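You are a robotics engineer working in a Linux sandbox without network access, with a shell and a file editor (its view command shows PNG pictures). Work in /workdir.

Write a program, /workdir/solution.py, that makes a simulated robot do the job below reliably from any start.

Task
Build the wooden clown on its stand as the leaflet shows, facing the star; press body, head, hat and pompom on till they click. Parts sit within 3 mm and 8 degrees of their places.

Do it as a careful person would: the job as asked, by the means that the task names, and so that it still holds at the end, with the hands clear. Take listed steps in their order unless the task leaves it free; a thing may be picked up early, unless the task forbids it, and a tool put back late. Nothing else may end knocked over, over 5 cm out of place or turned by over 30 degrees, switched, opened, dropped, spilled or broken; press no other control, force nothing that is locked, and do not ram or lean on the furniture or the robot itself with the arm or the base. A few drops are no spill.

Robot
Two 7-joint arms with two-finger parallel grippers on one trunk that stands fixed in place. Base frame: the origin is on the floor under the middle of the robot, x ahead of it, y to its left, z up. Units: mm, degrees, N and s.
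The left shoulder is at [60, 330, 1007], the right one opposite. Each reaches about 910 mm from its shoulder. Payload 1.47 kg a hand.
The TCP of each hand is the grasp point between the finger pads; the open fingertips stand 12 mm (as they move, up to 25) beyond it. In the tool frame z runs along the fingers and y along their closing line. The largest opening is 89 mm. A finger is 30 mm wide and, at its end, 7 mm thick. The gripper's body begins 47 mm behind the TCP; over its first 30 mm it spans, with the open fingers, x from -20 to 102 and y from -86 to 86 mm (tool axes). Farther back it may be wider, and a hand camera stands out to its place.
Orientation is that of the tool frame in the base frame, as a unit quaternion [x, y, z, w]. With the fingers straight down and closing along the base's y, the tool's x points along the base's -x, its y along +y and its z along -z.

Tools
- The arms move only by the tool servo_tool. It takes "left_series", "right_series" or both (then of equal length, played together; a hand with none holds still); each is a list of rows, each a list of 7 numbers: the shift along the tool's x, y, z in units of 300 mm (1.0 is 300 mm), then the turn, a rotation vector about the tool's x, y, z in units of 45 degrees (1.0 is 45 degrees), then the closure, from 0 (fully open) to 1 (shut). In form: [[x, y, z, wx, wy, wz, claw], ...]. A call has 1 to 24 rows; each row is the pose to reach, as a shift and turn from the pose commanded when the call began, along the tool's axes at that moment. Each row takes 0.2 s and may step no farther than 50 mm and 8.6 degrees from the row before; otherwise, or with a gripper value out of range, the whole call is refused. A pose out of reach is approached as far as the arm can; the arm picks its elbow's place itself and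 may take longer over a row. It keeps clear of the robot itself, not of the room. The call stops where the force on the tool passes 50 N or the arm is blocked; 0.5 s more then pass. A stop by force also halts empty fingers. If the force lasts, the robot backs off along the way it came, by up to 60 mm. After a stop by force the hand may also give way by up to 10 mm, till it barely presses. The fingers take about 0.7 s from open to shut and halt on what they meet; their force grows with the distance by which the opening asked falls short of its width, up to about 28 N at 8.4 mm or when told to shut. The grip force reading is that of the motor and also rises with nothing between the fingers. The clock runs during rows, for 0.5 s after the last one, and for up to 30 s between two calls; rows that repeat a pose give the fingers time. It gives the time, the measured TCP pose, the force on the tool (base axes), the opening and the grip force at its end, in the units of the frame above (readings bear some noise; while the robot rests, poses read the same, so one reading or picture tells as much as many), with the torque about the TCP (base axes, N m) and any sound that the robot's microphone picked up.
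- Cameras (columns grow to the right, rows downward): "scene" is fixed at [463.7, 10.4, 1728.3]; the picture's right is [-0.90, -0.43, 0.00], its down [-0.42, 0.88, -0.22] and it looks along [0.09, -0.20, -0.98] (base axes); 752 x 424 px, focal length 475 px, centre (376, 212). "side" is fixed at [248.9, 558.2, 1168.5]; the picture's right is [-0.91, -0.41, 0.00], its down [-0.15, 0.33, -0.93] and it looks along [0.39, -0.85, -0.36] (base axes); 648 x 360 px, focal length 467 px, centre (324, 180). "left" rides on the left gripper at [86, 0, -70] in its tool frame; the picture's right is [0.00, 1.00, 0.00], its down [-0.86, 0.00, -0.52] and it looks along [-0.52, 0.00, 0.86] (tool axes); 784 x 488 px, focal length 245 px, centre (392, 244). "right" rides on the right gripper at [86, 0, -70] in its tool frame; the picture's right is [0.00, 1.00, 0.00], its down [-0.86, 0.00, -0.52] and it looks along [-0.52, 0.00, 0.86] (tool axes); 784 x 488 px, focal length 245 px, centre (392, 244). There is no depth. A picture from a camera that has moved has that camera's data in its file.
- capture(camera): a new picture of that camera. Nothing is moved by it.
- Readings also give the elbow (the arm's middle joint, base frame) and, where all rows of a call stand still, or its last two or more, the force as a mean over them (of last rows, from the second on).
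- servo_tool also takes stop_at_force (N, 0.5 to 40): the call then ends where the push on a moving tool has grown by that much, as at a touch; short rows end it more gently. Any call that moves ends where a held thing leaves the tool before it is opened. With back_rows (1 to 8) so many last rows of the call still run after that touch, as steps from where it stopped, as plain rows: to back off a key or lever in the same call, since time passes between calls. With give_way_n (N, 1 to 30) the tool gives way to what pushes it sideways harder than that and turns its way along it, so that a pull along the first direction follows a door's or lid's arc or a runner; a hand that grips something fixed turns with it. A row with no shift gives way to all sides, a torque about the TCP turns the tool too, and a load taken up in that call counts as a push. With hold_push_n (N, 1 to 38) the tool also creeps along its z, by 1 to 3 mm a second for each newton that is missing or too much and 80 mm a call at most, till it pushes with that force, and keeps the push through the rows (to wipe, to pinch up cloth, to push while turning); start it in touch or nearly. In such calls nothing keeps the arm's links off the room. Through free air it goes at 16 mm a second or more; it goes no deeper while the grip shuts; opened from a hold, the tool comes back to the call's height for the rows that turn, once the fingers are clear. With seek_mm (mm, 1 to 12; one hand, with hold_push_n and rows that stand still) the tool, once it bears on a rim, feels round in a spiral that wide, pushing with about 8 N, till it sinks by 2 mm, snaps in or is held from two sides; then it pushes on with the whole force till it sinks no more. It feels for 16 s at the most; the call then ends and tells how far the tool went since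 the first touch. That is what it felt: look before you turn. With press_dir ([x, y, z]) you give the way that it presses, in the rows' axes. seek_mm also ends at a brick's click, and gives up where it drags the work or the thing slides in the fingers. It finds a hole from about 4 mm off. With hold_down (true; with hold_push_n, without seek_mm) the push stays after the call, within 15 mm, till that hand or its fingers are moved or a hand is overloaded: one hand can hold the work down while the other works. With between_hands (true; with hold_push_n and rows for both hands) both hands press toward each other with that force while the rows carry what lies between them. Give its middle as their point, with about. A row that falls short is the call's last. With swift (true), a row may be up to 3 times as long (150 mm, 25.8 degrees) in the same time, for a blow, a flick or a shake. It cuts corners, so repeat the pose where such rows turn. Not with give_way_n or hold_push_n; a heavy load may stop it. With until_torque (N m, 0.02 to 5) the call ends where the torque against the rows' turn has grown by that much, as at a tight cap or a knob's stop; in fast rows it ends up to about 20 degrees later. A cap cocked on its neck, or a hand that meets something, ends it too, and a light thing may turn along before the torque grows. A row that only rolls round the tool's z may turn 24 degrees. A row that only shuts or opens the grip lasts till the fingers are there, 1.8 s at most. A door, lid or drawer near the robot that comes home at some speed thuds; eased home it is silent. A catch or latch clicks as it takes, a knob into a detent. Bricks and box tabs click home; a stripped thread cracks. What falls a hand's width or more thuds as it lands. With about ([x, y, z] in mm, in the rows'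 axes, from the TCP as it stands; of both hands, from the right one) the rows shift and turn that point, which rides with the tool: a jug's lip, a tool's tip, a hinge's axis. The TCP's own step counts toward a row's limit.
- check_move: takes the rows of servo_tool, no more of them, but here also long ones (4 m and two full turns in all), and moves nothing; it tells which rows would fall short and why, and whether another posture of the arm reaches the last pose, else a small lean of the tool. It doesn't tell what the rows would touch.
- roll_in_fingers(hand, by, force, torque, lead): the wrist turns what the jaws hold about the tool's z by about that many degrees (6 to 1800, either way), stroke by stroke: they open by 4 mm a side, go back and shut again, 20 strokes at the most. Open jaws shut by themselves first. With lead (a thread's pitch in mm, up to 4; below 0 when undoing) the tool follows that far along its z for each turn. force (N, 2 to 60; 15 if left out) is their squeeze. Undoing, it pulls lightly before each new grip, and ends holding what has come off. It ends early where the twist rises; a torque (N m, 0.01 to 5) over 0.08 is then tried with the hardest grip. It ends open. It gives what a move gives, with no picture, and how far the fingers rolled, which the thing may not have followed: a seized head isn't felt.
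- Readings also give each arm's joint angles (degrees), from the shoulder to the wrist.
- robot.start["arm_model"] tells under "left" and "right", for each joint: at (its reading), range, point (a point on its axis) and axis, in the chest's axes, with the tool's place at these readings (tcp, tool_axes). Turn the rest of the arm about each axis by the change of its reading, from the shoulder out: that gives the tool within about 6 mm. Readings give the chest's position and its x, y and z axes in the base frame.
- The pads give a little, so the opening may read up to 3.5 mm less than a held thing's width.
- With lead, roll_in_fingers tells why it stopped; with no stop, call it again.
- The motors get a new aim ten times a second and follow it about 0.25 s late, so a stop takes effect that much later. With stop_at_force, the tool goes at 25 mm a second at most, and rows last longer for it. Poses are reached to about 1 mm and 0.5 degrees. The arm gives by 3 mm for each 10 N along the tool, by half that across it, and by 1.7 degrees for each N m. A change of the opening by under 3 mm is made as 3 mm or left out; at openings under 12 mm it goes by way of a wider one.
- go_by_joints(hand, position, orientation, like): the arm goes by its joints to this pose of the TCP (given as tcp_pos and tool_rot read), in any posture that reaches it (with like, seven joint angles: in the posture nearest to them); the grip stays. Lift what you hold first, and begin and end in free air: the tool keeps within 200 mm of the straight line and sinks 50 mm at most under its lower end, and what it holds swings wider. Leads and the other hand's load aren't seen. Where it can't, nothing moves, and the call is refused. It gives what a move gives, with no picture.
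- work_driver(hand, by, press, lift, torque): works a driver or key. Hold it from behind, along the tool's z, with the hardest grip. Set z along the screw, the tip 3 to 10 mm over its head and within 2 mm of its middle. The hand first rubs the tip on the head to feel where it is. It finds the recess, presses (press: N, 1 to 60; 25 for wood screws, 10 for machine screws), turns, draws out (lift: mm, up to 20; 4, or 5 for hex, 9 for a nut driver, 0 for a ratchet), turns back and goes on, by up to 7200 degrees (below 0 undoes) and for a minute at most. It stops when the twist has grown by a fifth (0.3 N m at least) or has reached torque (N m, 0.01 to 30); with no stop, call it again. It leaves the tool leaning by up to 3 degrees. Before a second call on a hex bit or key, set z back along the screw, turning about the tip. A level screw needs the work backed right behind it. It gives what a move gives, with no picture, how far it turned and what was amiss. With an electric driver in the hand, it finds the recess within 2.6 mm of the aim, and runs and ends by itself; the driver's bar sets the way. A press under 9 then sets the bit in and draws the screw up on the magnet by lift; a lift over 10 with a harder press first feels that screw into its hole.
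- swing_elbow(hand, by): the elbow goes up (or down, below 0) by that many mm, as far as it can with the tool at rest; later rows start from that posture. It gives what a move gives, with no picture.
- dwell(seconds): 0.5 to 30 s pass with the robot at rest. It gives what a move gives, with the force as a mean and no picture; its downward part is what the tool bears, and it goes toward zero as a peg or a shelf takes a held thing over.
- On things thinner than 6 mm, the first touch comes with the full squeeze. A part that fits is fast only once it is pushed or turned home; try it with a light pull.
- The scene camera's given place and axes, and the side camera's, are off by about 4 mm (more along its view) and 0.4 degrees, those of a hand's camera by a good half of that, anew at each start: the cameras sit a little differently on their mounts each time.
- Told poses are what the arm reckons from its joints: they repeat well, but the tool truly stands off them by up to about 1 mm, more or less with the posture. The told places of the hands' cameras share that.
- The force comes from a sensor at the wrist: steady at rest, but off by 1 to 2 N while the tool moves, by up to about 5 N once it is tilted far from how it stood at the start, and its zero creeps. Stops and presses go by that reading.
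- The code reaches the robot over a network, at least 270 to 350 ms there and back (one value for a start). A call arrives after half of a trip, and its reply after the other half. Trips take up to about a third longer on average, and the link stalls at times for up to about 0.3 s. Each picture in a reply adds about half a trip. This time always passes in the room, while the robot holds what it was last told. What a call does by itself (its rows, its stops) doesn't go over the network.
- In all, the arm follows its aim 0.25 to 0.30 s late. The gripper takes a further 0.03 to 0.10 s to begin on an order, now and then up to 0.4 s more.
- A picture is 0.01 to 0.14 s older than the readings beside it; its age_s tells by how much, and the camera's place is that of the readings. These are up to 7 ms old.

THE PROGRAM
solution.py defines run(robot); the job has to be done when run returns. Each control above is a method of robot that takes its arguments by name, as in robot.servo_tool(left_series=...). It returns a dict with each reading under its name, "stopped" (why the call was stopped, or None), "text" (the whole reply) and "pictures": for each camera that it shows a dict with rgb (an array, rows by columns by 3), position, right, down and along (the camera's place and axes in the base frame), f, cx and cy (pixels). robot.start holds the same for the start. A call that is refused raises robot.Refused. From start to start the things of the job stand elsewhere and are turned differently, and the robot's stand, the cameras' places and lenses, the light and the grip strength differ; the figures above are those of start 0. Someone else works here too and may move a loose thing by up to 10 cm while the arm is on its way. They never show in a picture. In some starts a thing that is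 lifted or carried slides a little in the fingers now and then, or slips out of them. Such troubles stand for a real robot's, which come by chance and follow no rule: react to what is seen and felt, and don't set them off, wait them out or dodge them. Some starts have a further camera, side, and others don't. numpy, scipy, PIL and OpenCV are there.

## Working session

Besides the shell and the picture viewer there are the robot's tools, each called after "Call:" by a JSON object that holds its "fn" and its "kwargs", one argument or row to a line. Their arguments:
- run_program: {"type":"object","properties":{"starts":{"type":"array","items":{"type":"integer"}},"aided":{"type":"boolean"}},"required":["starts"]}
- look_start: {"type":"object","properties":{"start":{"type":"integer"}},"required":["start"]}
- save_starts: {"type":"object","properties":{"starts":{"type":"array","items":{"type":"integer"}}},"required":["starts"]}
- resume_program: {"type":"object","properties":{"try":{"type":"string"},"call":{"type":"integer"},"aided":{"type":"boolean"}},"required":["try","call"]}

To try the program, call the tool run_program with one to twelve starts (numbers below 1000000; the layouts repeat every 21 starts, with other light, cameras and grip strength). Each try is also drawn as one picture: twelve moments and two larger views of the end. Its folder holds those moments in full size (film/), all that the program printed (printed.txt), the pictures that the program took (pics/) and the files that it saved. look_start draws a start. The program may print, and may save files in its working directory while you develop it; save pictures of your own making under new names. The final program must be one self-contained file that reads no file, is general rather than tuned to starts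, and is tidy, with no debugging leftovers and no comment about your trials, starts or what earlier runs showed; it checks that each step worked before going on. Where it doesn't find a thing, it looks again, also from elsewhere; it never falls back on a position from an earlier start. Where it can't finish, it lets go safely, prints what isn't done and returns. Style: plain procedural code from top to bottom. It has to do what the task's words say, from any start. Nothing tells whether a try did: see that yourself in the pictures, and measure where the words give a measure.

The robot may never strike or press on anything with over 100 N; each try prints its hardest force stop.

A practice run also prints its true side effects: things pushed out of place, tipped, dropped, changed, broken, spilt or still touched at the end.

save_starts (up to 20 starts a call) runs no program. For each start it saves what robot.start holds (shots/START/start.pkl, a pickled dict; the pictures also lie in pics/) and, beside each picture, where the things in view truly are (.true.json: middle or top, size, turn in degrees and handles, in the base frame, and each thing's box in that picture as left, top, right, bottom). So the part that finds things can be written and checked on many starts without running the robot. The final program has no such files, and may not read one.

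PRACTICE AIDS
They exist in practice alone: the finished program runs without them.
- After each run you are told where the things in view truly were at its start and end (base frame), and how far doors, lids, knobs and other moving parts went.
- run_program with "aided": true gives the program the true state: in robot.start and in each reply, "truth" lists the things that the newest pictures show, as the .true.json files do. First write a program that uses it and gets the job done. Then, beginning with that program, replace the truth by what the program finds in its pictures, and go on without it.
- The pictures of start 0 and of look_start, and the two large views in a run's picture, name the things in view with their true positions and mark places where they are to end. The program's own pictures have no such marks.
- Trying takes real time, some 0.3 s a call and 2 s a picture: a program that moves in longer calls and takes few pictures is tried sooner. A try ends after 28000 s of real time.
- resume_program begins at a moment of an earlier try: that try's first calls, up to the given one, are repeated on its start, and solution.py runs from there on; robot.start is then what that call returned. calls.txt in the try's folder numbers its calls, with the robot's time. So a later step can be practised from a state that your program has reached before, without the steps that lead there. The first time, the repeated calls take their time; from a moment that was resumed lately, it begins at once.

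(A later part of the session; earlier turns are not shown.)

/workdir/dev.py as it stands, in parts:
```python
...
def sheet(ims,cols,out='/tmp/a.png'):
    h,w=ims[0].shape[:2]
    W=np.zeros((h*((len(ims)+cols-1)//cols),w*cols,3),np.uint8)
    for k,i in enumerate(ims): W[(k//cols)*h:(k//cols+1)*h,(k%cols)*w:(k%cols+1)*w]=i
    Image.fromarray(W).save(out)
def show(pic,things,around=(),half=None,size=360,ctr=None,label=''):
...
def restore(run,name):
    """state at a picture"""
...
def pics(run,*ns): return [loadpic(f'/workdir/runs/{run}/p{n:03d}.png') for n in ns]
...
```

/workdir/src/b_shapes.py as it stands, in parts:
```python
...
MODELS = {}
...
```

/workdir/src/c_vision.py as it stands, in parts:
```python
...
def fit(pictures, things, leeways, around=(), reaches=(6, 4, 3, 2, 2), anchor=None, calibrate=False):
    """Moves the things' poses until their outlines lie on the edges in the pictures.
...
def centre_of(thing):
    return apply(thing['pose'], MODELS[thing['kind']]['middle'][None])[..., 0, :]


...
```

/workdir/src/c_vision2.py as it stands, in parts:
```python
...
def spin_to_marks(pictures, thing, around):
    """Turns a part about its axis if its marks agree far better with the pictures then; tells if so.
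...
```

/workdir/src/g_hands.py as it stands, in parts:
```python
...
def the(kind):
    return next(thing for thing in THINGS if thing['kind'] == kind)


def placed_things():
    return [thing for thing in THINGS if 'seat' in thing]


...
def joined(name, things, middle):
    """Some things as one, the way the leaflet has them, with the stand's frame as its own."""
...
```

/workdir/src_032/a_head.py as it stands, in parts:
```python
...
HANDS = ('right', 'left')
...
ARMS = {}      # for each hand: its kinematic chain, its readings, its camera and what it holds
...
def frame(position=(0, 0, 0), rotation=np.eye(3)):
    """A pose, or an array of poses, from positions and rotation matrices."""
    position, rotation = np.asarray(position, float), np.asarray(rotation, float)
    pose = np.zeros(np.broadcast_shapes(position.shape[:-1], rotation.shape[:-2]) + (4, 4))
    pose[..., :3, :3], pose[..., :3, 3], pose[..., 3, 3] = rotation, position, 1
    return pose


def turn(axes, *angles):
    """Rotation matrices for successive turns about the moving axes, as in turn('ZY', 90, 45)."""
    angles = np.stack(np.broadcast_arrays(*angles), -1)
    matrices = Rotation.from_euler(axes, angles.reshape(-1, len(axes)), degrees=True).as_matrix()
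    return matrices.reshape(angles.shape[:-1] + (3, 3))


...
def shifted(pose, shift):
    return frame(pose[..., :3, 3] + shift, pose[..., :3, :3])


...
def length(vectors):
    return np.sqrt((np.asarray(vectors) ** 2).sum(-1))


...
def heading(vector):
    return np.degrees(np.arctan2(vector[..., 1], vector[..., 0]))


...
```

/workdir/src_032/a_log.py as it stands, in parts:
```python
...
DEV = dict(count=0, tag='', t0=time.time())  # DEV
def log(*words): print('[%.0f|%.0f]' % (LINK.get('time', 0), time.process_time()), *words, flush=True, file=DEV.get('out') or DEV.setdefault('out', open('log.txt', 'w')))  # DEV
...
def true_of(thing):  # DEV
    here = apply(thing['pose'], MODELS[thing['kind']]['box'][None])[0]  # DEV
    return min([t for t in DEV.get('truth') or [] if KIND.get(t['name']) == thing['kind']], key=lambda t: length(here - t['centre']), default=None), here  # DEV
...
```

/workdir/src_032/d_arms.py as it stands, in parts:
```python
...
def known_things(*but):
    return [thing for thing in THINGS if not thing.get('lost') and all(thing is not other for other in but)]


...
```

View /tmp/a.png

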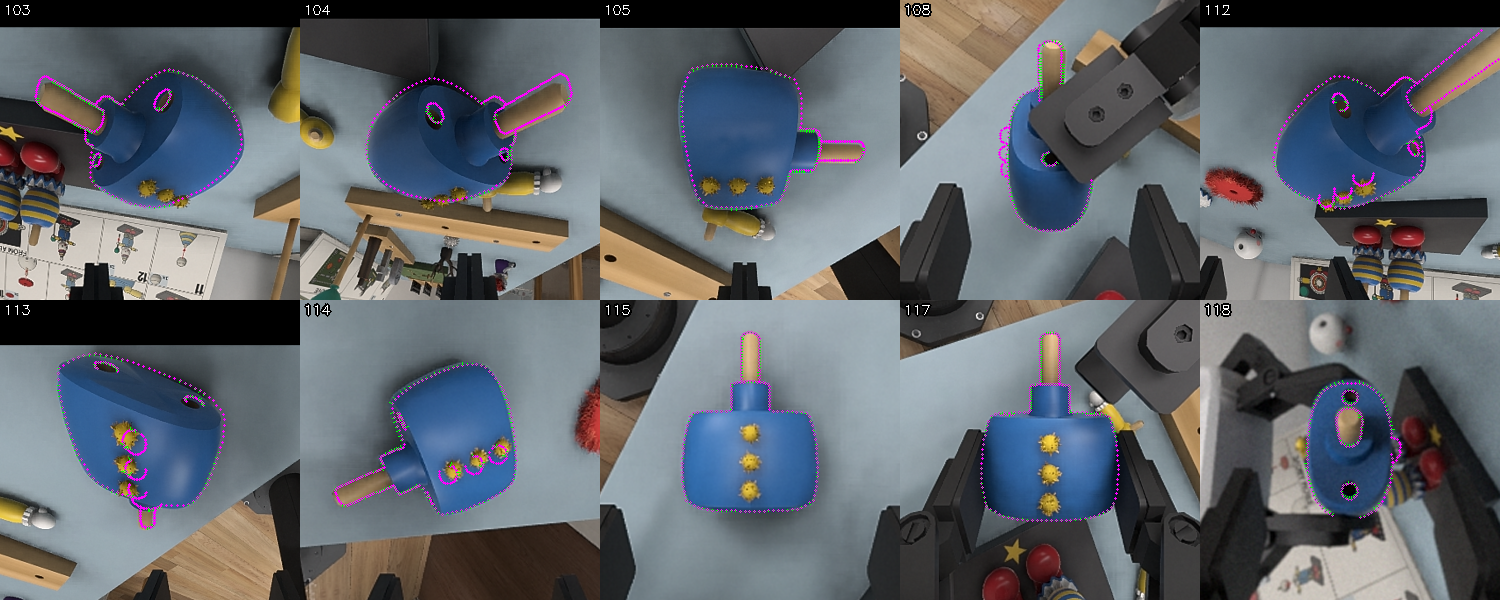

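```bash
cd /workdir && cat > e.py <<'E'
from dev import *
DEV['out']=open('/dev/null','w')
out=[]
for run in sorted(glob.glob('runs/03[24]_start*')):
    run=run[5:]
    L=open(f'runs/{run}/log.txt').read().split('\n')
    last=[]
    for l in L:
        w=l.split()
        if len(w)>2 and w[1]=='picture': last.append(int(w[2][1:]))
        n=0
        if 'inspected body' in l: n=3 if run>'033' else 2
        elif '] hold body' in l: n=int(w[3])
        if not n: continue
        ns=last[-n:]
        try: s=restore(run,'p%03d'%(ns[-1]+1))
        except FileNotFoundError: continue
        held=[h for h in HANDS if ARMS[h]['load'] is the('body')]
        if 'hold' in l:
            if not held: continue
            grip=ARMS[held[0]]['grip']; s=restore(run,'p%03d'%ns[-1])
            if ARMS[held[0]]['load'] is not the('body'): continue
            the('body')['pose']=ARMS[held[0]]['pose']@grip
        else:
            pose=the('body')['pose']; restore(run,'p%03d'%ns[-1]); the('body')['pose']=pose
        b=the('body'); t=true_of(b)[0]
        if t is None: continue
        wrong=abs((heading(b['pose'][:3,0])-t['yaw']+180)%360-180)>90
        if wrong: b['pose']=b['pose']@frame(rotation=turn('Z',180))
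        P=pics(run,*ns); vs=[]
        for p in P:
            spin_to_marks([p],dict(b),known_things(b)); vs.append(DEV['votes'].copy())
        vs=np.array(vs)
        print(run,ns[-1],'insp' if 'insp' in l else 'hold','WRONG' if wrong else '     ','sum %.2f %.2f'%tuple(vs.sum(0)),' '.join('%.2f/%.2f'%tuple(v) for v in vs),flush=True)
E
./py e.py
```

```text
032_start1 105 insp WRONG sum 0.39 0.00 -0.02/0.00 0.41/0.00
032_start1 107 hold WRONG sum 0.00 -0.69 0.00/-0.69
032_start1 111 hold WRONG sum 0.00 0.00 0.00/0.00
032_start1 115 hold WRONG sum 0.00 0.00 0.00/0.00 0.00/0.00 0.00/0.00
032_start1 117 hold WRONG sum 0.00 0.00 0.00/0.00 0.00/0.00
032_start15 143 insp       sum 0.00 -0.98 0.00/-0.49 0.00/-0.49
032_start15 145 hold       sum 0.00 -0.89 0.00/-0.89
032_start15 149 hold       sum 0.00 0.00 0.00/0.00 0.00/0.00
032_start15 153 hold       sum 0.00 0.00 0.00/0.00 0.00/0.00 0.00/0.00
032_start15 155 hold       sum 0.00 0.00 0.00/0.00 0.00/0.00
032_start19 133 insp       sum 0.00 -1.45 0.00/-0.79 0.00/-0.66
032_start19 135 hold       sum 0.00 -0.68 0.00/-0.68
032_start19 139 hold       sum 0.00 0.00 0.00/0.00
032_start19 143 hold       sum 0.00 -0.01 0.00/-0.01 0.00/0.00 0.00/0.00
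032_start19 145 hold       sum 0.00 0.00 0.00/0.00 0.00/0.00
032_start4 113 insp WRONG sum 0.80 0.00 0.72/0.00 0.08/0.00
032_start4 120 insp       sum 0.00 -0.94 0.00/-0.43 0.00/-0.50
032_start4 122 hold       sum 0.00 -0.54 0.00/-0.54
032_start4 126 hold       sum 0.00 0.00 0.00/0.00 0.00/0.00
032_start4 130 hold       sum 0.00 -0.00 0.00/0.00 0.00/-0.00 0.00/0.00
032_start4 132 hold       sum 0.00 0.00 0.00/0.00 0.00/0.00
034_start13 107 insp       sum -0.03 -1.78 0.00/-0.61 0.00/-0.44 -0.03/-0.73
034_start13 115 insp WRONG sum 0.70 0.00 0.16/0.00 0.31/0.00 0.23/0.00
034_start13 117 hold WRONG sum 0.55 0.00 0.55/0.00
034_start13 121 hold       sum 0.71 -0.53 0.00/-0.35 0.00/-0.18 0.71/0.00
034_start13 125 hold       sum 0.00 0.00 0.00/0.00 0.00/0.00
034_start13 129 hold       sum 0.00 0.00 0.00/0.00 0.00/0.00 0.00/0.00
034_start13 131 hold       sum 0.00 0.00 0.00/0.00 0.00/0.00
034_start2 97 insp       sum 0.00 -1.82 0.00/-0.46 0.00/-0.71 0.00/-0.65
034_start2 105 insp WRONG sum 0.72 0.00 0.47/0.00 0.10/0.00 0.14/0.00
034_start2 107 hold WRONG sum 0.27 0.00 0.27/0.00
034_start2 109 hold       sum 0.32 -0.50 0.00/-0.50 0.32/0.00
034_start2 114 insp WRONG sum 0.58 0.00 -0.15/0.00 0.61/0.00 0.12/0.00
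034_start2 116 hold WRONG sum 0.09 0.00 0.09/0.00
034_start2 118 hold WRONG sum 0.16 -0.48 0.16/0.00 0.00/-0.48
034_start2 120 hold       sum 1.06 -0.03 0.42/0.00 0.64/-0.03
034_start2 124 hold       sum 0.00 0.00 0.00/0.00 0.00/0.00
034_start2 128 hold       sum 0.00 0.00 0.00/0.00 0.00/0.00 0.00/0.00
034_start2 130 hold       sum 0.01 0.00 0.01/0.00 0.00/0.00
034_start20 105 insp       sum 0.00 -1.93 0.00/-0.68 0.00/-0.45 0.00/-0.81
034_start20 113 insp       sum -0.12 -1.55 0.00/-0.39 -0.12/-0.56 0.00/-0.60
034_start20 128 insp       sum 0.00 -1.80 0.00/-0.37 0.00/-0.84 0.00/-0.59
034_start20 134 insp       sum 0.00 -1.38 0.00/-0.36 0.00/-0.42 0.00/-0.60
034_start20 149 insp       sum 0.00 -1.84 0.00/-0.39 0.00/-0.83 0.00/-0.63
034_start20 155 insp       sum -0.28 -0.93 0.00/-0.50 0.00/-0.35 -0.28/-0.08
034_start5 94 insp       sum 0.00 -2.10 0.00/-0.79 0.00/-0.58 0.00/-0.73
034_start5 96 hold       sum 0.00 -0.45 0.00/-0.45
034_start5 100 hold       sum 0.00 0.00 0.00/0.00 0.00/0.00
034_start5 104 hold       sum 0.00 0.00 0.00/0.00 0.00/0.00 0.00/0.00
034_start5 106 hold       sum 0.00 0.00 0.00/0.00 0.00/0.00
034_start9 97 insp       sum 0.00 -1.79 0.00/-0.53 0.00/-0.44 0.00/-0.82
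034_start9 99 hold       sum 0.00 -0.83 0.00/-0.83
034_start9 103 hold       sum 0.00 0.00 0.00/0.00 0.00/0.00
034_start9 107 hold       sum 0.00 0.00 0.00/0.00 0.00/0.00 0.00/0.00
034_start9 109 hold       sum 0.00 0.00 0.00/0.00 0.00/0.00
```

```bash
cd /workdir && ./lg 034_start20 2 815 990 | grep -E "candidate|inspected|picture|SETBACK|STRESS" | cut -c1-170 | head -60; cat > e.py <<'E'
from dev import *
ims=[]
for n in (108,109,110,111,112,113):
    restore('034_start20','p%03d'%n); p=pics('034_start20',n)[0]
    ims.append(show(p,[the('stand')],size=400,label=str(n),half=110))
sheet(ims,3)
E
./py e.py
```

```text
[820|120] STRESS drop body [696.7 -23.6 828.8] tilt 95
[824|120] SETBACK the body slipped out of the right hand
[831|120] picture p108 right body pick
[838|121] picture p109 right body pick
[843|121] picture p110 right body pick
[843|125] candidate body [702.7 -28.1 758.6] tilt 79 score 0.05 support 0.11
[843|125] candidate body [691.3 -24.6 761.7] tilt 95 score -0.13 support 0.21
[843|125] candidate body [695.2 -26.2 761.8] tilt 99 score -0.21 support 0.10
[843|125] candidate body [699.5 -28.1 758.8] tilt 91 score -0.16 support 0.10
[843|125] candidate body [700.2 -27.5 757.7] tilt 90 score -0.05 support 0.18
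[843|125] candidate body [724.7 -19.4 757.5] tilt 90 score -0.08 support 0.16
[843|125] candidate body [713.1 13.9 768.7] tilt 94 score 0.00 support 0.17
[843|125] candidate body [713.5 22.8 762.9] tilt 3 score 0.42 support 0.27
[843|125] candidate body [691.3 21.7 763.2] tilt 4 score 0.23 support 0.29
[843|125] candidate body [669.7 11.7 758.1] tilt 88 score -0.44 support 0.14
[843|129] candidate body [701.3 -24. 788. ] tilt 44 score 0.79 support 0.25
[843|129] candidate body [701.4 -21.8 775.8] tilt 100 score 0.80 support 0.28
[843|129] candidate body [702.3 -21. 774.4] tilt 77 score 0.61 support 0.30
[843|129] candidate body [699.6 -21. 775.9] tilt 107 score 0.77 support 0.31
[843|129] candidate body [702.6 -20.8 773.5] tilt 77 score 0.52 support 0.27
[843|129] candidate body [701.5 -21.6 774.8] tilt 73 score 0.51 support 0.27
[843|129] candidate body [711.3 -14.2 771.7] tilt 97 score 0.51 support 0.20
[843|129] candidate body [701.7 25.3 778.5] tilt 93 score 0.51 support 0.22
[843|129] candidate body [711.5 21.4 775.5] tilt 95 score 0.38 support 0.20
[843|129] candidate body [711.1 31.4 773.7] tilt 87 score 0.31 support 0.14
[862|130] picture p111 right body pick
[870|130] picture p112 right body pick
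[876|131] picture p113 right body pick
[876|133] candidate body [699.9 -21.9 782.4] tilt 110 score 0.70 support 0.29
[876|133] candidate body [699.1 -22. 782.5] tilt 109 score 0.78 support 0.30
[876|133] candidate body [702.9 -22.2 786. ] tilt 44 score 0.85 support 0.33
[876|133] candidate body [698.2 -23.1 783.5] tilt 97 score 0.69 support 0.22
[876|133] candidate body [701.9 -20.9 779. ] tilt 119 score 0.73 support 0.27
[876|133] inspected body score 0.85 <err [-16.8 17.1 24.4] tilt 44/140 yaw -180>
[876|137] candidate body [719.1 2. 767.8] tilt 105 score -0.25 support 0.26
[876|137] candidate body [693.8 14.2 765.4] tilt 5 score -0.15 support 0.27
[876|137] candidate body [694.1 14.5 766.1] tilt 3 score -0.16 support 0.24
[876|137] candidate body [713.1 23.1 762.7] tilt 3 score 0.32 support 0.28
[876|137] candidate body [713.3 22.7 762.6] tilt 2 score 0.28 support 0.28
[876|137] candidate body [719.4 9.4 762.5] tilt 3 score 0.18 support 0.31
[876|137] candidate body [719.4 9.5 762.5] tilt 3 score 0.17 support 0.30
[876|137] candidate body [721.9 -15.7 768. ] tilt 111 score -0.52 support 0.28
[876|137] candidate body [727.2 -18.4 758.4] tilt 91 score -0.62 support 0.18
[876|137] candidate body [714.5 -18.7 762.6] tilt 93 score -0.62 support 0.29
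[876|141] candidate body [705. -18.9 779. ] tilt 112 score -0.32 support 0.20
[876|141] candidate body [713.4 -4.6 775.3] tilt 106 score -0.16 support 0.29
[876|141] candidate body [712. -6.7 778.8] tilt 117 score -0.10 support 0.23
[876|141] candidate body [718. -8.1 783.1] tilt 118 score 0.16 support 0.26
[876|141] candidate body [703.8 -16.8 783.1] tilt 50 score -0.28 support 0.29
[876|141] candidate body [707.3 -12.1 778.9] tilt 103 score -0.72 support 0.23
[876|141] candidate body [708.3 10.5 780.4] tilt 65 score -0.00 support 0.19
[876|141] candidate body [703.5 5. 785.7] tilt 47 score 0.09 support 0.15
[876|141] candidate body [694.8 -7.4 777.6] tilt 6 score -0.60 support 0.16
[876|141] candidate body [710.4 16.7 773.9] tilt 84 score 0.10 support 0.15
[892|141] picture p114 right body pick
[896|141] picture p115 right body pick
[901|141] picture p116 right body pick
[905|141] picture p117 right body pick
[909|141] picture p118 right body pick
[914|141] picture p119 right body pick
```

View /tmp/a.png

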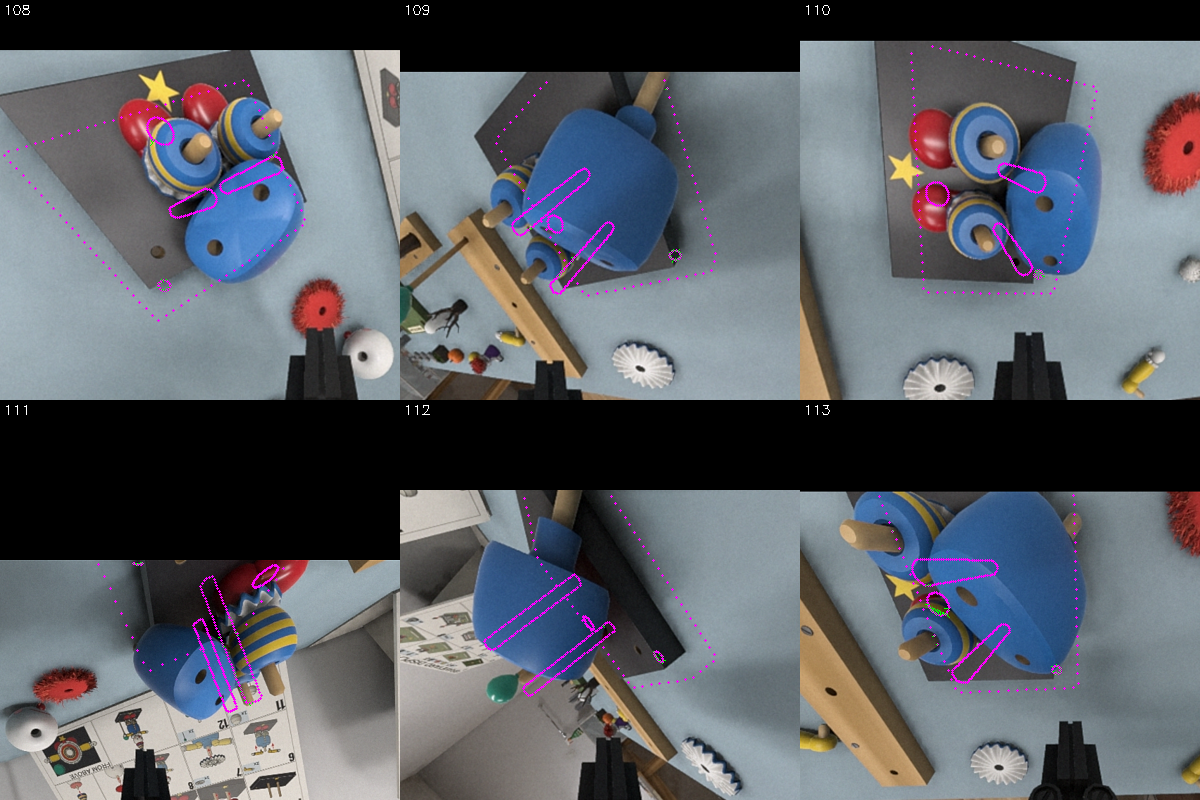

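```bash
cd /workdir && sed -n 1,298p src/c_vision.py
```

```text
# ---------------------------------------------------------------- pictures and colours

CAMERA_MOUNT = frame((85.6, 0, -70.4), turn('YZ', -31, 90))
MOUNT_DOUBT = np.repeat([2.5, 0.2], 3)
PLACE_DOUBT = 0.3      # how far a hand may be off its told place, from one posture to the next
ARM_DOUBT = 0.8        # and how far the whole arm may be
FINGER_EDGES = np.array([[(-12, 44.45, 11), (12, 44.45, 11)], [(-14.2, 44.5, -20), (-14.2, 44.5, 8)],
                         [(14.7, 47.5, 11.3), (14.7, 50.5, 11.3)], [(16, 51.1, 9), (16, 51.45, -1)]])
OWN_BODY_ROW = 412     # below this row a hand camera sees its own gripper
COLOUR_LINES = {       # ends of a line in (log red/green, log blue/green) relative to the table, and its width
    TABLE: ((0.0, 0.0), (0.015, -0.015), 0.035), WHITE: ((0.10, -0.05), (0.14, -0.09), 0.04),
    DARK: ((0.08, -0.02), (0.13, -0.07), 0.05), RED: ((0.65, -0.05), (2.4, 0.0), 0.18),
    BLUE: ((-0.22, 0.24), (-1.3, 0.6), 0.11), YELLOW: ((0.2, -0.8), (0.3, -1.9), 0.12),
    WOOD: ((0.25, -0.28), (0.42, -0.62), 0.07), GREEN: ((-0.5, -0.13), (-1.6, -0.25), 0.11)}


def build_colour_table():
    """For every balanced colour, in 64 steps a channel, how likely each colour class is."""
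    levels = np.log((np.arange(64) * 4 + 2 + 6.0) / 134)
    red, green, blue = (axis.ravel() for axis in np.meshgrid(levels, levels, levels, indexing='ij'))
    chroma, light = np.stack([red - green, blue - green], 1), (red + green + blue) / 3
    grain = 0.022 * np.exp(-light)
    likely = np.zeros((len(light), len(COLOUR_LINES)))
    for colour, (start, end, width) in COLOUR_LINES.items():
        line = np.subtract(end, start)
        along = np.clip((chroma - start) @ line / (line @ line), 0, 1)
        off = length(chroma - start - along[:, None] * line) / np.hypot(width, grain)
        likely[:, colour] = (1 + off ** 2 / 6) ** -4
    likely[:, TABLE] /= (1 + np.exp(-(light + 1.1) / 0.1)) * (1 + np.exp((light - 0.3) / 0.04))
    likely[:, WHITE] /= 1 + np.exp(-(light + 0.5) / 0.1)
    likely[:, DARK] /= 1 + np.exp((light + 0.25) / 0.06)
    likely /= likely.sum(1, keepdims=True) + 0.003
    MODELS['colours'] = np.c_[likely, likely[:, WHITE] + likely[:, BLUE]].astype(np.float32)


def colour_index(rgb):
    steps = np.clip(rgb * 0.25, 0, 63).astype(np.int32)
    return (steps[..., 0] << 12) + (steps[..., 1] << 6) + steps[..., 2]


def project(picture, points):
    """Pixels and depths of points (... x 3) in the base frame."""
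    local = (points - picture['pose'][:3, 3]) @ picture['pose'][:3, :3]
    depth = np.maximum(local[..., 2], 1.0)
    return local[..., :2] / depth[..., None] * picture['f'] + picture['centre'], depth


def rays(picture, pixels):
    """The directions of pixels, scaled to unit depth."""
    flat = (pixels - picture['centre']) / picture['f']
    return np.concatenate([flat, np.ones(flat.shape[:-1] + (1,))], -1) @ picture['pose'][:3, :3].T


def within(picture, pixels, border=1):
    size = np.array([picture['raw'].shape[1], OWN_BODY_ROW if picture['hand'] else picture['raw'].shape[0]])
    return ((pixels >= border) & (pixels < size - border)).all(-1)


def index_at(picture, points):
    """The colours that a picture shows at these points, and whether it shows the points at all."""
    pixels, _ = project(picture, points)
    seen = within(picture, pixels)
    column, row = np.where(seen, pixels[..., 0], 0).astype(int), np.where(seen, pixels[..., 1], 0).astype(int)
    return picture['index'][row, column], seen & picture['clear'][row, column]


def table_colour(pictures):
    """The median colour of what lies low in front of the robot, which is mostly table."""
    x, y = np.meshgrid(np.arange(520, 820, 4.0), np.arange(-450, 200, 4.0))
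    spots = np.stack([x.ravel(), y.ravel(), np.full(x.size, ROOM['top'])], 1)
    samples = []
    for picture in pictures:
        pixels = project(picture, spots)[0]
        pixels = pixels[within(picture, pixels)].astype(int)
        samples.append(cv2.blur(picture['raw'], (3, 3))[pixels[:, 1], pixels[:, 0]] + 1.0)
    samples = np.concatenate(samples)
    return np.median(samples / samples[:, 1:2], 0) * np.median(samples[:, 1])


def develop(picture, table):
    """Balances a picture on the table's colour, and marks the pixels that the hands leave clear."""
    picture['rgb'] = picture['raw'] * (128 / table).astype(np.float32)
    picture['index'] = colour_index(cv2.GaussianBlur(picture['rgb'], (0, 0), 0.7))
    picture['clear'] = uncovered(picture, picture['hands'])


def uncovered(picture, bodies):
    """The pixels in which none of some bodies shows; bodies are (pieces, pose) pairs."""
    covered = np.zeros(picture['raw'].shape[:2], np.uint8)
    for pieces, pose in bodies:
        for piece in pieces:
            pixels, depth = project(picture, apply(pose, piece['corners']))
            if (depth > 5).all():
                cv2.fillConvexPoly(covered, cv2.convexHull(pixels.astype(np.int32)), 1)
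    return cv2.dilate(covered, np.ones((3, 3))) == 0


# ---------------------------------------------------------------- fitting models to outlines

def first_hits(origin, directions, bodies):
    """For each ray the depth of the first piece met, and that piece."""
    depth, met = np.full(len(directions), np.inf), np.full(len(directions), None, object)
    axis = unit(unit(directions).mean(0))
    cone = np.arccos(np.clip((unit(directions) @ axis).min(), -1, 1))
    for pieces, pose in bodies:
        start, way = (origin - pose[:3, 3]) @ pose[:3, :3], directions @ pose[:3, :3]
        offsets = np.array([piece['middle'] for piece in pieces]) - start
        ranges = length(offsets)
        spans = np.arcsin(np.minimum(1, np.array([piece['radius'] for piece in pieces]) / ranges))
        spans[spans > 1.57] = np.pi
        for i in np.flatnonzero(np.radians(angle_between(offsets, axis @ pose[:3, :3])) < cone + spans):
            near = np.flatnonzero(unit(way) @ offsets[i] >= np.cos(spans[i]) * ranges[i])
            planes = pieces[i]['planes']
            slope = way[near] @ planes[:, :3].T + 1e-12
            cross = -(planes[:, :3] @ start + planes[:, 3]) / slope
            enter = np.where(slope < 0, cross, -np.inf).max(1)
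            hit = (enter < np.where(slope > 0, cross, np.inf).min(1)) & (enter > 5) & (enter < depth[near])
            depth[near[hit]], met[near[hit]] = enter[hit], pieces[i]
    return depth, met


def outline(picture, pieces, pose, others, spacing=2.0):
    """The visible stretches of a model's outline at which the colour changes."""
    rows = []
    for piece in pieces:
        pixels, depth = project(picture, apply(pose, piece['corners']))
        if depth.min() < 20 or not piece['weight']:
            continue
        ring = cv2.convexHull(pixels.astype(np.float32), returnPoints=False)[:, 0]
        following = np.roll(ring, -1)
        sides = pixels[following] - pixels[ring]
        run = np.r_[0, np.cumsum(length(sides))]
        count = int(np.clip(run[-1] / spacing, 10, 90))
        marks = (np.arange(count) + 0.5) / count * run[-1]
        side = np.searchsorted(run, marks) - 1
        share = (marks - run[side]) / length(sides)[side]
        a, b = ring[side], following[side]
        share = share * depth[a] / (share * depth[a] + (1 - share) * depth[b])
        points = piece['corners'][a] + share[:, None] * (piece['corners'][b] - piece['corners'][a])
        rows.append((points, unit(sides[side])[:, ::-1] * [1, -1], np.full(count, piece, object)))
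    if not rows:
        return None
    points, normals, owner = (np.concatenate(column) for column in zip(*rows))
    pixels, depth = project(picture, apply(pose, points))
    probes = np.concatenate([pixels - 0.5 * normals, pixels + 1.2 * normals])
    reach, met = first_hits(picture['pose'][:3, 3], rays(picture, probes), [(pieces, pose)] + others)
    count = len(points)
    good = within(picture, pixels, 4)
    for i in np.flatnonzero(good):
        beyond = met[count + i]
        hidden = reach[count + i] < depth[i] - 4
        alike = beyond is not None and set(beyond['colours']) & set(owner[i]['colours'])
        good[i] = met[i] is owner[i] and not hidden and not alike
    if good.sum() < 3:
        return None
    colours = np.zeros((good.sum(), TRIM + 1), np.float32)
    for i, piece in enumerate(owner[good]):
        colours[i, list(piece['colours'])] = 1
    rough = np.array([piece['rough'] for piece in owner[good]])
    return dict(points=points[good], normals=normals[good], pixels=pixels[good], colours=colours, pose=pose,
                fuzzy=rough > 0.5, coarse=np.hypot(1, rough * picture['f'] / depth[good]),
                weights=np.array([piece['weight'] for piece in owner[good]]))


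def find_edges(picture, line, reach):
    """For each point of an outline: how many coarse pixels out the picture's edge lies, and how well it fits."""
    steps = np.arange(-reach - 3, reach + 3.1, 0.5)
    outward = line['normals'] * line['coarse'][:, None]
    profile = 0
    for side in (-0.8, 0, 0.8):
        spots = (line['pixels'] + side * outward[:, ::-1] * [1, -1] - 0.5)[:, None] + outward[:, None] * steps[:, None]
        profile = profile + cv2.remap(picture['rgb'], spots.astype(np.float32), None, cv2.INTER_LINEAR,
                                      borderMode=cv2.BORDER_REPLICATE) / 3
    own = (MODELS['colours'][colour_index(profile)] * line['colours'][:, None]).sum(2)
    middle = np.arange(6, len(steps) - 6)
    drop = sum(own[:, middle - k] - own[:, middle + k] for k in (2, 3, 4, 5)) / 4
    drop[(line['colours'].sum(1) != 1) & ~line['fuzzy']] = 0.7
    profile[line['fuzzy']] = 25 * own[line['fuzzy'], :, None]
    slope = length(profile[:, 4:] + profile[:, 3:-1] - profile[:, 1:-3] - profile[:, :-4]) / 3
    before, peak, after = (slope[:, middle - 2 + k] for k in (-1, 0, 1))
    fitness = (peak >= before) * (peak > after) * peak / (peak + 12) * (0.1 + np.clip(drop, 0, 0.9))
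    best = (fitness * np.exp(-0.5 * (steps[middle] / reach) ** 2)).argmax(1)
    pick = np.arange(len(best)), best
    fraction = 0.5 * (before[pick] - after[pick]) / np.minimum(before[pick] - 2 * peak[pick] + after[pick], -1e-6)
    return steps[middle][best] + 0.5 * np.clip(fraction, -1, 1), fitness[pick]


def bodies_in(picture, things):
    return picture['hands'] + [(MODELS[thing['kind']]['pieces'], thing['pose']) for thing in things]


def finger_outline(picture):
    """The straight edges that a camera sees of its own open fingers."""
    shares = np.linspace(0, 1, 10)[:, None]
    points = np.concatenate([start + shares * (end - start) for start, end in FINGER_EDGES])
    ways = np.repeat(unit(FINGER_EDGES[:, 1] - FINGER_EDGES[:, 0]), len(shares), 0)
    points, ways = np.r_[points, points * [1, -1, 1]], np.r_[ways, ways * [-1, 1, -1]]
    tool = picture['told'] @ invert(CAMERA_MOUNT)
    pixels = project(picture, apply(tool, points))[0]
    normals = unit(project(picture, apply(tool, points + ways))[0] - pixels)[:, ::-1] * [1, -1]
    return dict(points=points, normals=normals, pixels=pixels, weights=np.full(len(points), 0.5),
                colours=np.eye(TRIM + 1)[[DARK] * len(points)], pose=tool,
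                fuzzy=np.zeros(len(points), bool), coarse=np.ones(len(points)))


def edge_slopes(picture, line):
    """An outline's points in the base frame, and how far each moves outward in the picture per mm."""
    points = apply(line['pose'], line['points'])
    flat = (line['pixels'] - picture['centre']) / picture['f']
    local = np.c_[line['normals'], -(line['normals'] * flat).sum(1)]
    scale = picture['f'] / project(picture, points)[1] / line['coarse']
    return points, local @ picture['pose'][:3, :3].T * scale[:, None]


def fit(pictures, things, leeways, around=(), reaches=(6, 4, 3, 2, 2), anchor=None, calibrate=False):
    """Moves the things' poses until their outlines lie on the edges in the pictures.

    A leeway is (axes, shifts, turns): how far a thing may well be from where it is thought to be,
    along and about those axes.  Each picture may have been taken a little off its told place; the
    poses come out as the anchor hand reckons them.  When calibrating, the cameras' mounts are
    fitted too.  Each thing gets 'shown', how many points of its outline are in view, and
    'support', the share of them that was found.
    """
    first = [thing['pose'].copy() for thing in things]
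    slip_at, mount_at = 6 * len(things), 6 * len(things) + 3 * len(pictures)
    size = mount_at + 12
    prior = np.zeros((size, size))
    for t, (axes, shifts, turns) in enumerate(leeways):
        prior[6 * t:, 6 * t:][:3, :3] = axes / np.square(shifts) @ axes.T
        prior[6 * t:, 6 * t:][3:6, 3:6] = axes / np.square(turns) @ axes.T
    shared = np.array([[a['hand'] == b['hand'] != anchor for a in pictures] for b in pictures]) * ARM_DOUBT ** 2
    shared = shared + np.eye(len(pictures)) * PLACE_DOUBT ** 2
    prior[slip_at:mount_at, slip_at:mount_at] = np.kron(np.linalg.inv(shared), np.eye(3))
    prior[mount_at:, mount_at:] = np.diag(np.tile(MOUNT_DOUBT, 2) ** -2)
    slips = np.zeros((len(pictures), 3))
    for reach in reaches:
        blocks = []
        for p, picture in enumerate(pictures):
            picture['pose'] = picture['told'] @ ARMS[picture['hand']]['mount']
            for t, thing in list(enumerate(things)) + [(-1, None)] * calibrate:
                view = picture if thing is None else dict(picture, pose=shifted(picture['pose'], slips[p]))
                if thing is None:
                    line = finger_outline(view)
                else:
                    others = bodies_in(view, [other for other in [*things, *around] if other is not thing])
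                    line = outline(view, MODELS[thing['kind']]['pieces'], thing['pose'], others)
                if line is None:
                    continue
                points, push = edge_slopes(view, line)
                slopes = np.zeros((len(points), size))
                if thing is not None:
                    slopes[:, 6 * t:][:, :6] = np.c_[push, np.radians(np.cross(points - centre_of(thing), push))]
                    slopes[:, slip_at + 3 * p:][:, :3] = -push
                if calibrate:
                    axes, lever = view['pose'][:3, :3], points - view['pose'][:3, 3]
                    slopes[:, mount_at + 6 * HANDS.index(view['hand']):][:, :6] = -np.c_[
                        push @ axes, np.radians(np.cross(lever, push) @ axes)]
                blocks.append((slopes, *find_edges(view, line, reach), line['weights'], np.full(len(points), t)))
                if 'record' in DEV: DEV['record'].append((reach, view, thing, line, push, blocks[-1]))  # DEV
        if not blocks:
            for thing in things:
                thing.update(support=0.0, shown=0)
            return
        slopes, offset, fitness, weights, owner = (np.concatenate(column) for column in zip(*blocks))
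        drift = [np.r_[centre_of(thing) - centre_of(dict(thing, pose=start)),
                       to_vector(thing['pose'][:3, :3] @ start[:3, :3].T)] for thing, start in zip(things, first)]
        mounts = [np.r_[ARMS[hand]['mount'][:3, 3], to_vector(ARMS[hand]['mount'][:3, :3])] for hand in HANDS]
        drift = np.concatenate(drift + [slips.ravel()] + mounts)
        step = np.zeros(size)
        for _ in range(4):
            trust = weights * fitness / (1 + ((offset - slopes @ step) / (0.3 * reach)) ** 2)
            weighted = slopes.T * trust
            step = np.linalg.solve(weighted @ slopes + prior, weighted @ offset - prior @ drift)
        if 'record' in DEV: DEV['system'] = (weighted @ slopes + prior, prior @ drift, trust)  # DEV
        slips += step[slip_at:mount_at].reshape(-1, 3)
        for hand, change in zip(HANDS, step[mount_at:].reshape(2, 6) * calibrate):
            ARMS[hand]['mount'] = ARMS[hand]['mount'] @ frame(change[:3], from_vector(change[3:]))
        found = np.minimum(fitness / 0.3, 1) * (np.abs(offset - slopes @ step) < 1.3)
        spread = np.linalg.inv(weighted @ slopes + prior)  # DEV
        DEV['slips'], DEV['mount_spread'], DEV['rms'] = slips, np.sqrt(np.diag(spread))[mount_at:], np.sqrt((trust * (offset - slopes @ step) ** 2).sum() / trust.sum())  # DEV
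        for t, thing in enumerate(things):
            thing['pose'] = nudged(thing['kind'], thing['pose'], step[6 * t:6 * t + 6])
            thing['shown'] = (owner == t).sum()
            thing['support'] = found[owner == t].sum() / (thing['shown'] + 5)
            thing['spread'] = np.sqrt(np.diag(spread)[6 * t:6 * t + 6])  # DEV
    for picture in pictures:
        picture['pose'] = picture['told'] @ ARMS[picture['hand']]['mount']


def centre_of(thing):
    return apply(thing['pose'], MODELS[thing['kind']]['middle'][None])[..., 0, :]


def nudged(kind, poses, steps):
    """Poses shifted by steps[..., :3] and turned about the part's middle by steps[..., 3:]."""
    middle = MODELS[kind]['middle']
    rotation = from_vector(steps[..., 3:]) @ poses[..., :3, :3]
    return frame(poses[..., :3, :3] @ middle + poses[..., :3, 3] + steps[..., :3] - rotation @ middle, rotation)
```

```bash
cd /workdir && cat > t_pres.py <<'E'
from dev import *
DEV['out']=open('/dev/null','w')
rng=np.random.default_rng(1); R=[]
for run in sys.argv[1:]:
    run=os.path.basename(run)
    L=open(f'runs/{run}/log.txt').read().split('\n'); last=None
    for l in L:
        w=l.split()
        if len(w)>2 and w[1]=='picture': last=w[2]
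        if 'still there? stand' not in l: continue
        restore(run,last); p=pics(run,int(last[1:]))[0]
        if float(w[5])<0.2 and int(w[7])>100: continue
        stand=the('stand'); t0=time.time()
        loose=[t for t in known_things(stand) if 'seat' not in t]
        clown=joined('clown',[stand]+placed_things(),MODELS['stand']['middle'])
        row=[len(placed_things()),float(w[5]),int(w[7])]
        for k in range(3):
            c=dict(clown)
            if k:
                a=rng.uniform(0,360); d=rng.uniform(12,30) if k==1 else rng.uniform(30,100)
                c['pose']=shifted(c['pose'],d*turn('Z',a)[:,0])
            f=dict(c)
            fit([p],[c],[(np.eye(3),(4,4,.2),(.05,.05,6))],loose,anchor=p['hand'])
            row+=[c['support'],c['shown'],length(centre_of(c)-centre_of(f))]
        R.append(row); print(run,last,p['state']['tag'],np.array(row),'%.1f'%(time.time()-t0),flush=True)
E
(./py t_pres.py runs/030_start12[1-6] runs/034_start5 > /tmp/p1.txt &  ./py t_pres.py runs/030_start12[7-9] runs/030_start13[0-2] runs/034_start13 > /tmp/p2.txt; wait); cat /tmp/p1.txt /tmp/p2.txt > /tmp/p.txt; cat > e.py <<'E'
import numpy as np,re
np.set_printoptions(precision=2,suppress=True,linewidth=200)
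L=open('/tmp/p.txt').read().strip().split('\n')
R=np.array([[float(x) for x in l[l.index('[')+1:l.index(']')].split()] for l in L])
print(len(R)); q=[0,2,5,25,50,75,95,98,100]
print('support',np.percentile(R[:,3],q)); print('shown',np.percentile(R[:,4],q)); print('moved',np.percentile(R[:,5],q))
for k in (6,9):
    print('support',np.percentile(R[R[:,k+1]>=25,k],q),'blind',(R[:,k+1]<25).mean(),'moved',np.percentile(R[:,k+2],q))
for i in np.argsort(R[:,3])[:14]: print(L[i])
print()
for i in np.argsort(-R[:,6]*(R[:,8]<8))[:8]: print(L[i])
E
./py e.py
```

```text
220
support [0.   0.45 0.53 0.76 0.83 0.89 0.94 0.95 0.98]
shown [  0.    10.38  14.   125.75 179.5  272.5  497.1  678.58 983.  ]
moved [0.   0.05 0.11 0.3  0.53 0.88 1.48 1.84 2.58]
support [0.06 0.06 0.06 0.1  0.12 0.18 0.28 0.33 0.41] blind 0.01818181818181818 moved [0.   0.33 0.49 1.29 2.06 3.19 5.15 6.4  7.55]
support [0.02 0.03 0.03 0.05 0.07 0.09 0.16 0.2  0.43] blind 0.02727272727272727 moved [0.   0.05 0.33 0.87 1.65 2.46 3.85 4.96 7.54]
030_start122 p129 balloon mount [7. 0. 0. 0. 0. 0. 0. 0. 0. 0. 0. 0.] 0.1
030_start125 p202 hair mount [11.    0.4  10.    0.37 11.    0.54  0.1  51.    2.13  0.13 58.    1.75] 0.6
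030_start126 p188 hair mount [ 11.     0.41  12.     0.4   13.     0.47   0.23  62.     4.37   0.03 366.     0.35] 0.6
030_start131 p205 hair mount [ 11.     0.39  11.     0.4   10.     1.1    0.1   26.     2.99   0.07 113.     0.94] 0.6
030_start123 p188 hair mount [11.    0.45 11.    0.44 12.    0.5   0.11 76.    2.08  0.03 91.    0.98] 0.7
030_start130 p201 hair mount [11.    0.38  9.    0.47 10.    0.12  0.13 20.    1.09  0.05 79.    1.52] 0.5
030_start122 p212 hair mount [11.    0.4   7.    0.48  9.    0.42  0.2  46.    0.61  0.1  66.    4.37] 0.5
030_start132 p207 hair mount [ 11.     0.44   8.     0.48  11.     0.25   0.2   40.     0.61   0.04 155.     1.19] 0.6
034_start5 p217 hair mount [ 11.     0.36   8.     0.49  14.     1.97   0.12  46.     3.41   0.06 153.     2.1 ] 0.6
034_start5 p331 balloon mount [ 14.     0.88  62.     0.5  547.     0.65   0.16 497.     1.59   0.11 374.     5.89] 1.0
034_start13 p250 hair mount [11.    0.48 12.    0.51 16.    0.66  0.16 27.    1.08  0.06 60.    1.26] 0.6
030_start129 p201 hair mount [ 11.     0.53   9.     0.53   9.     0.37   0.19  41.     2.02   0.04 119.     2.46] 0.6
030_start125 p121 body mount [  6.     0.38   3.     0.53 227.     0.05   0.1  354.     1.13   0.16  52.     0.63] 0.4
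030_start121 p213 hair mount [11.    0.48 11.    0.54 13.    0.26  0.13 20.    3.02  0.09 99.    2.36] 0.5

030_start123 p031 shoe mount [  1.     0.93 157.     0.93 210.     0.37   0.41 167.     6.21   0.11  87.     3.59] 0.1
030_start124 p055 shoe mount [  2.     0.9  141.     0.85 224.     0.95   0.37 180.     6.52   0.05 419.     1.37] 0.2
030_start127 p110 body mount [ 6.    0.8  42.    0.8  42.    0.64  0.36 45.    0.42  0.16 49.    4.95] 0.3
030_start125 p075 frill mount [  3.     0.89  53.     0.89  89.     0.21   0.33 110.     7.31   0.04 311.     1.05] 0.1
030_start125 p140 arm mount [  7.     0.8   51.     0.75 129.     1.16   0.33  61.     3.22   0.07  79.     3.64] 0.4
030_start132 p019 shoe mount [  0.     0.87  94.     0.87  94.     0.41   0.32  97.     2.48   0.05 125.     1.7 ] 0.1
030_start121 p053 frill mount [  2.     0.88  89.     0.91 133.     0.65   0.31 155.     5.36   0.08 105.     1.31] 0.1
030_start127 p087 bead mount [  5.     0.91  82.     0.82 187.     0.27   0.29 146.     6.01   0.02 441.     1.69] 0.3
```

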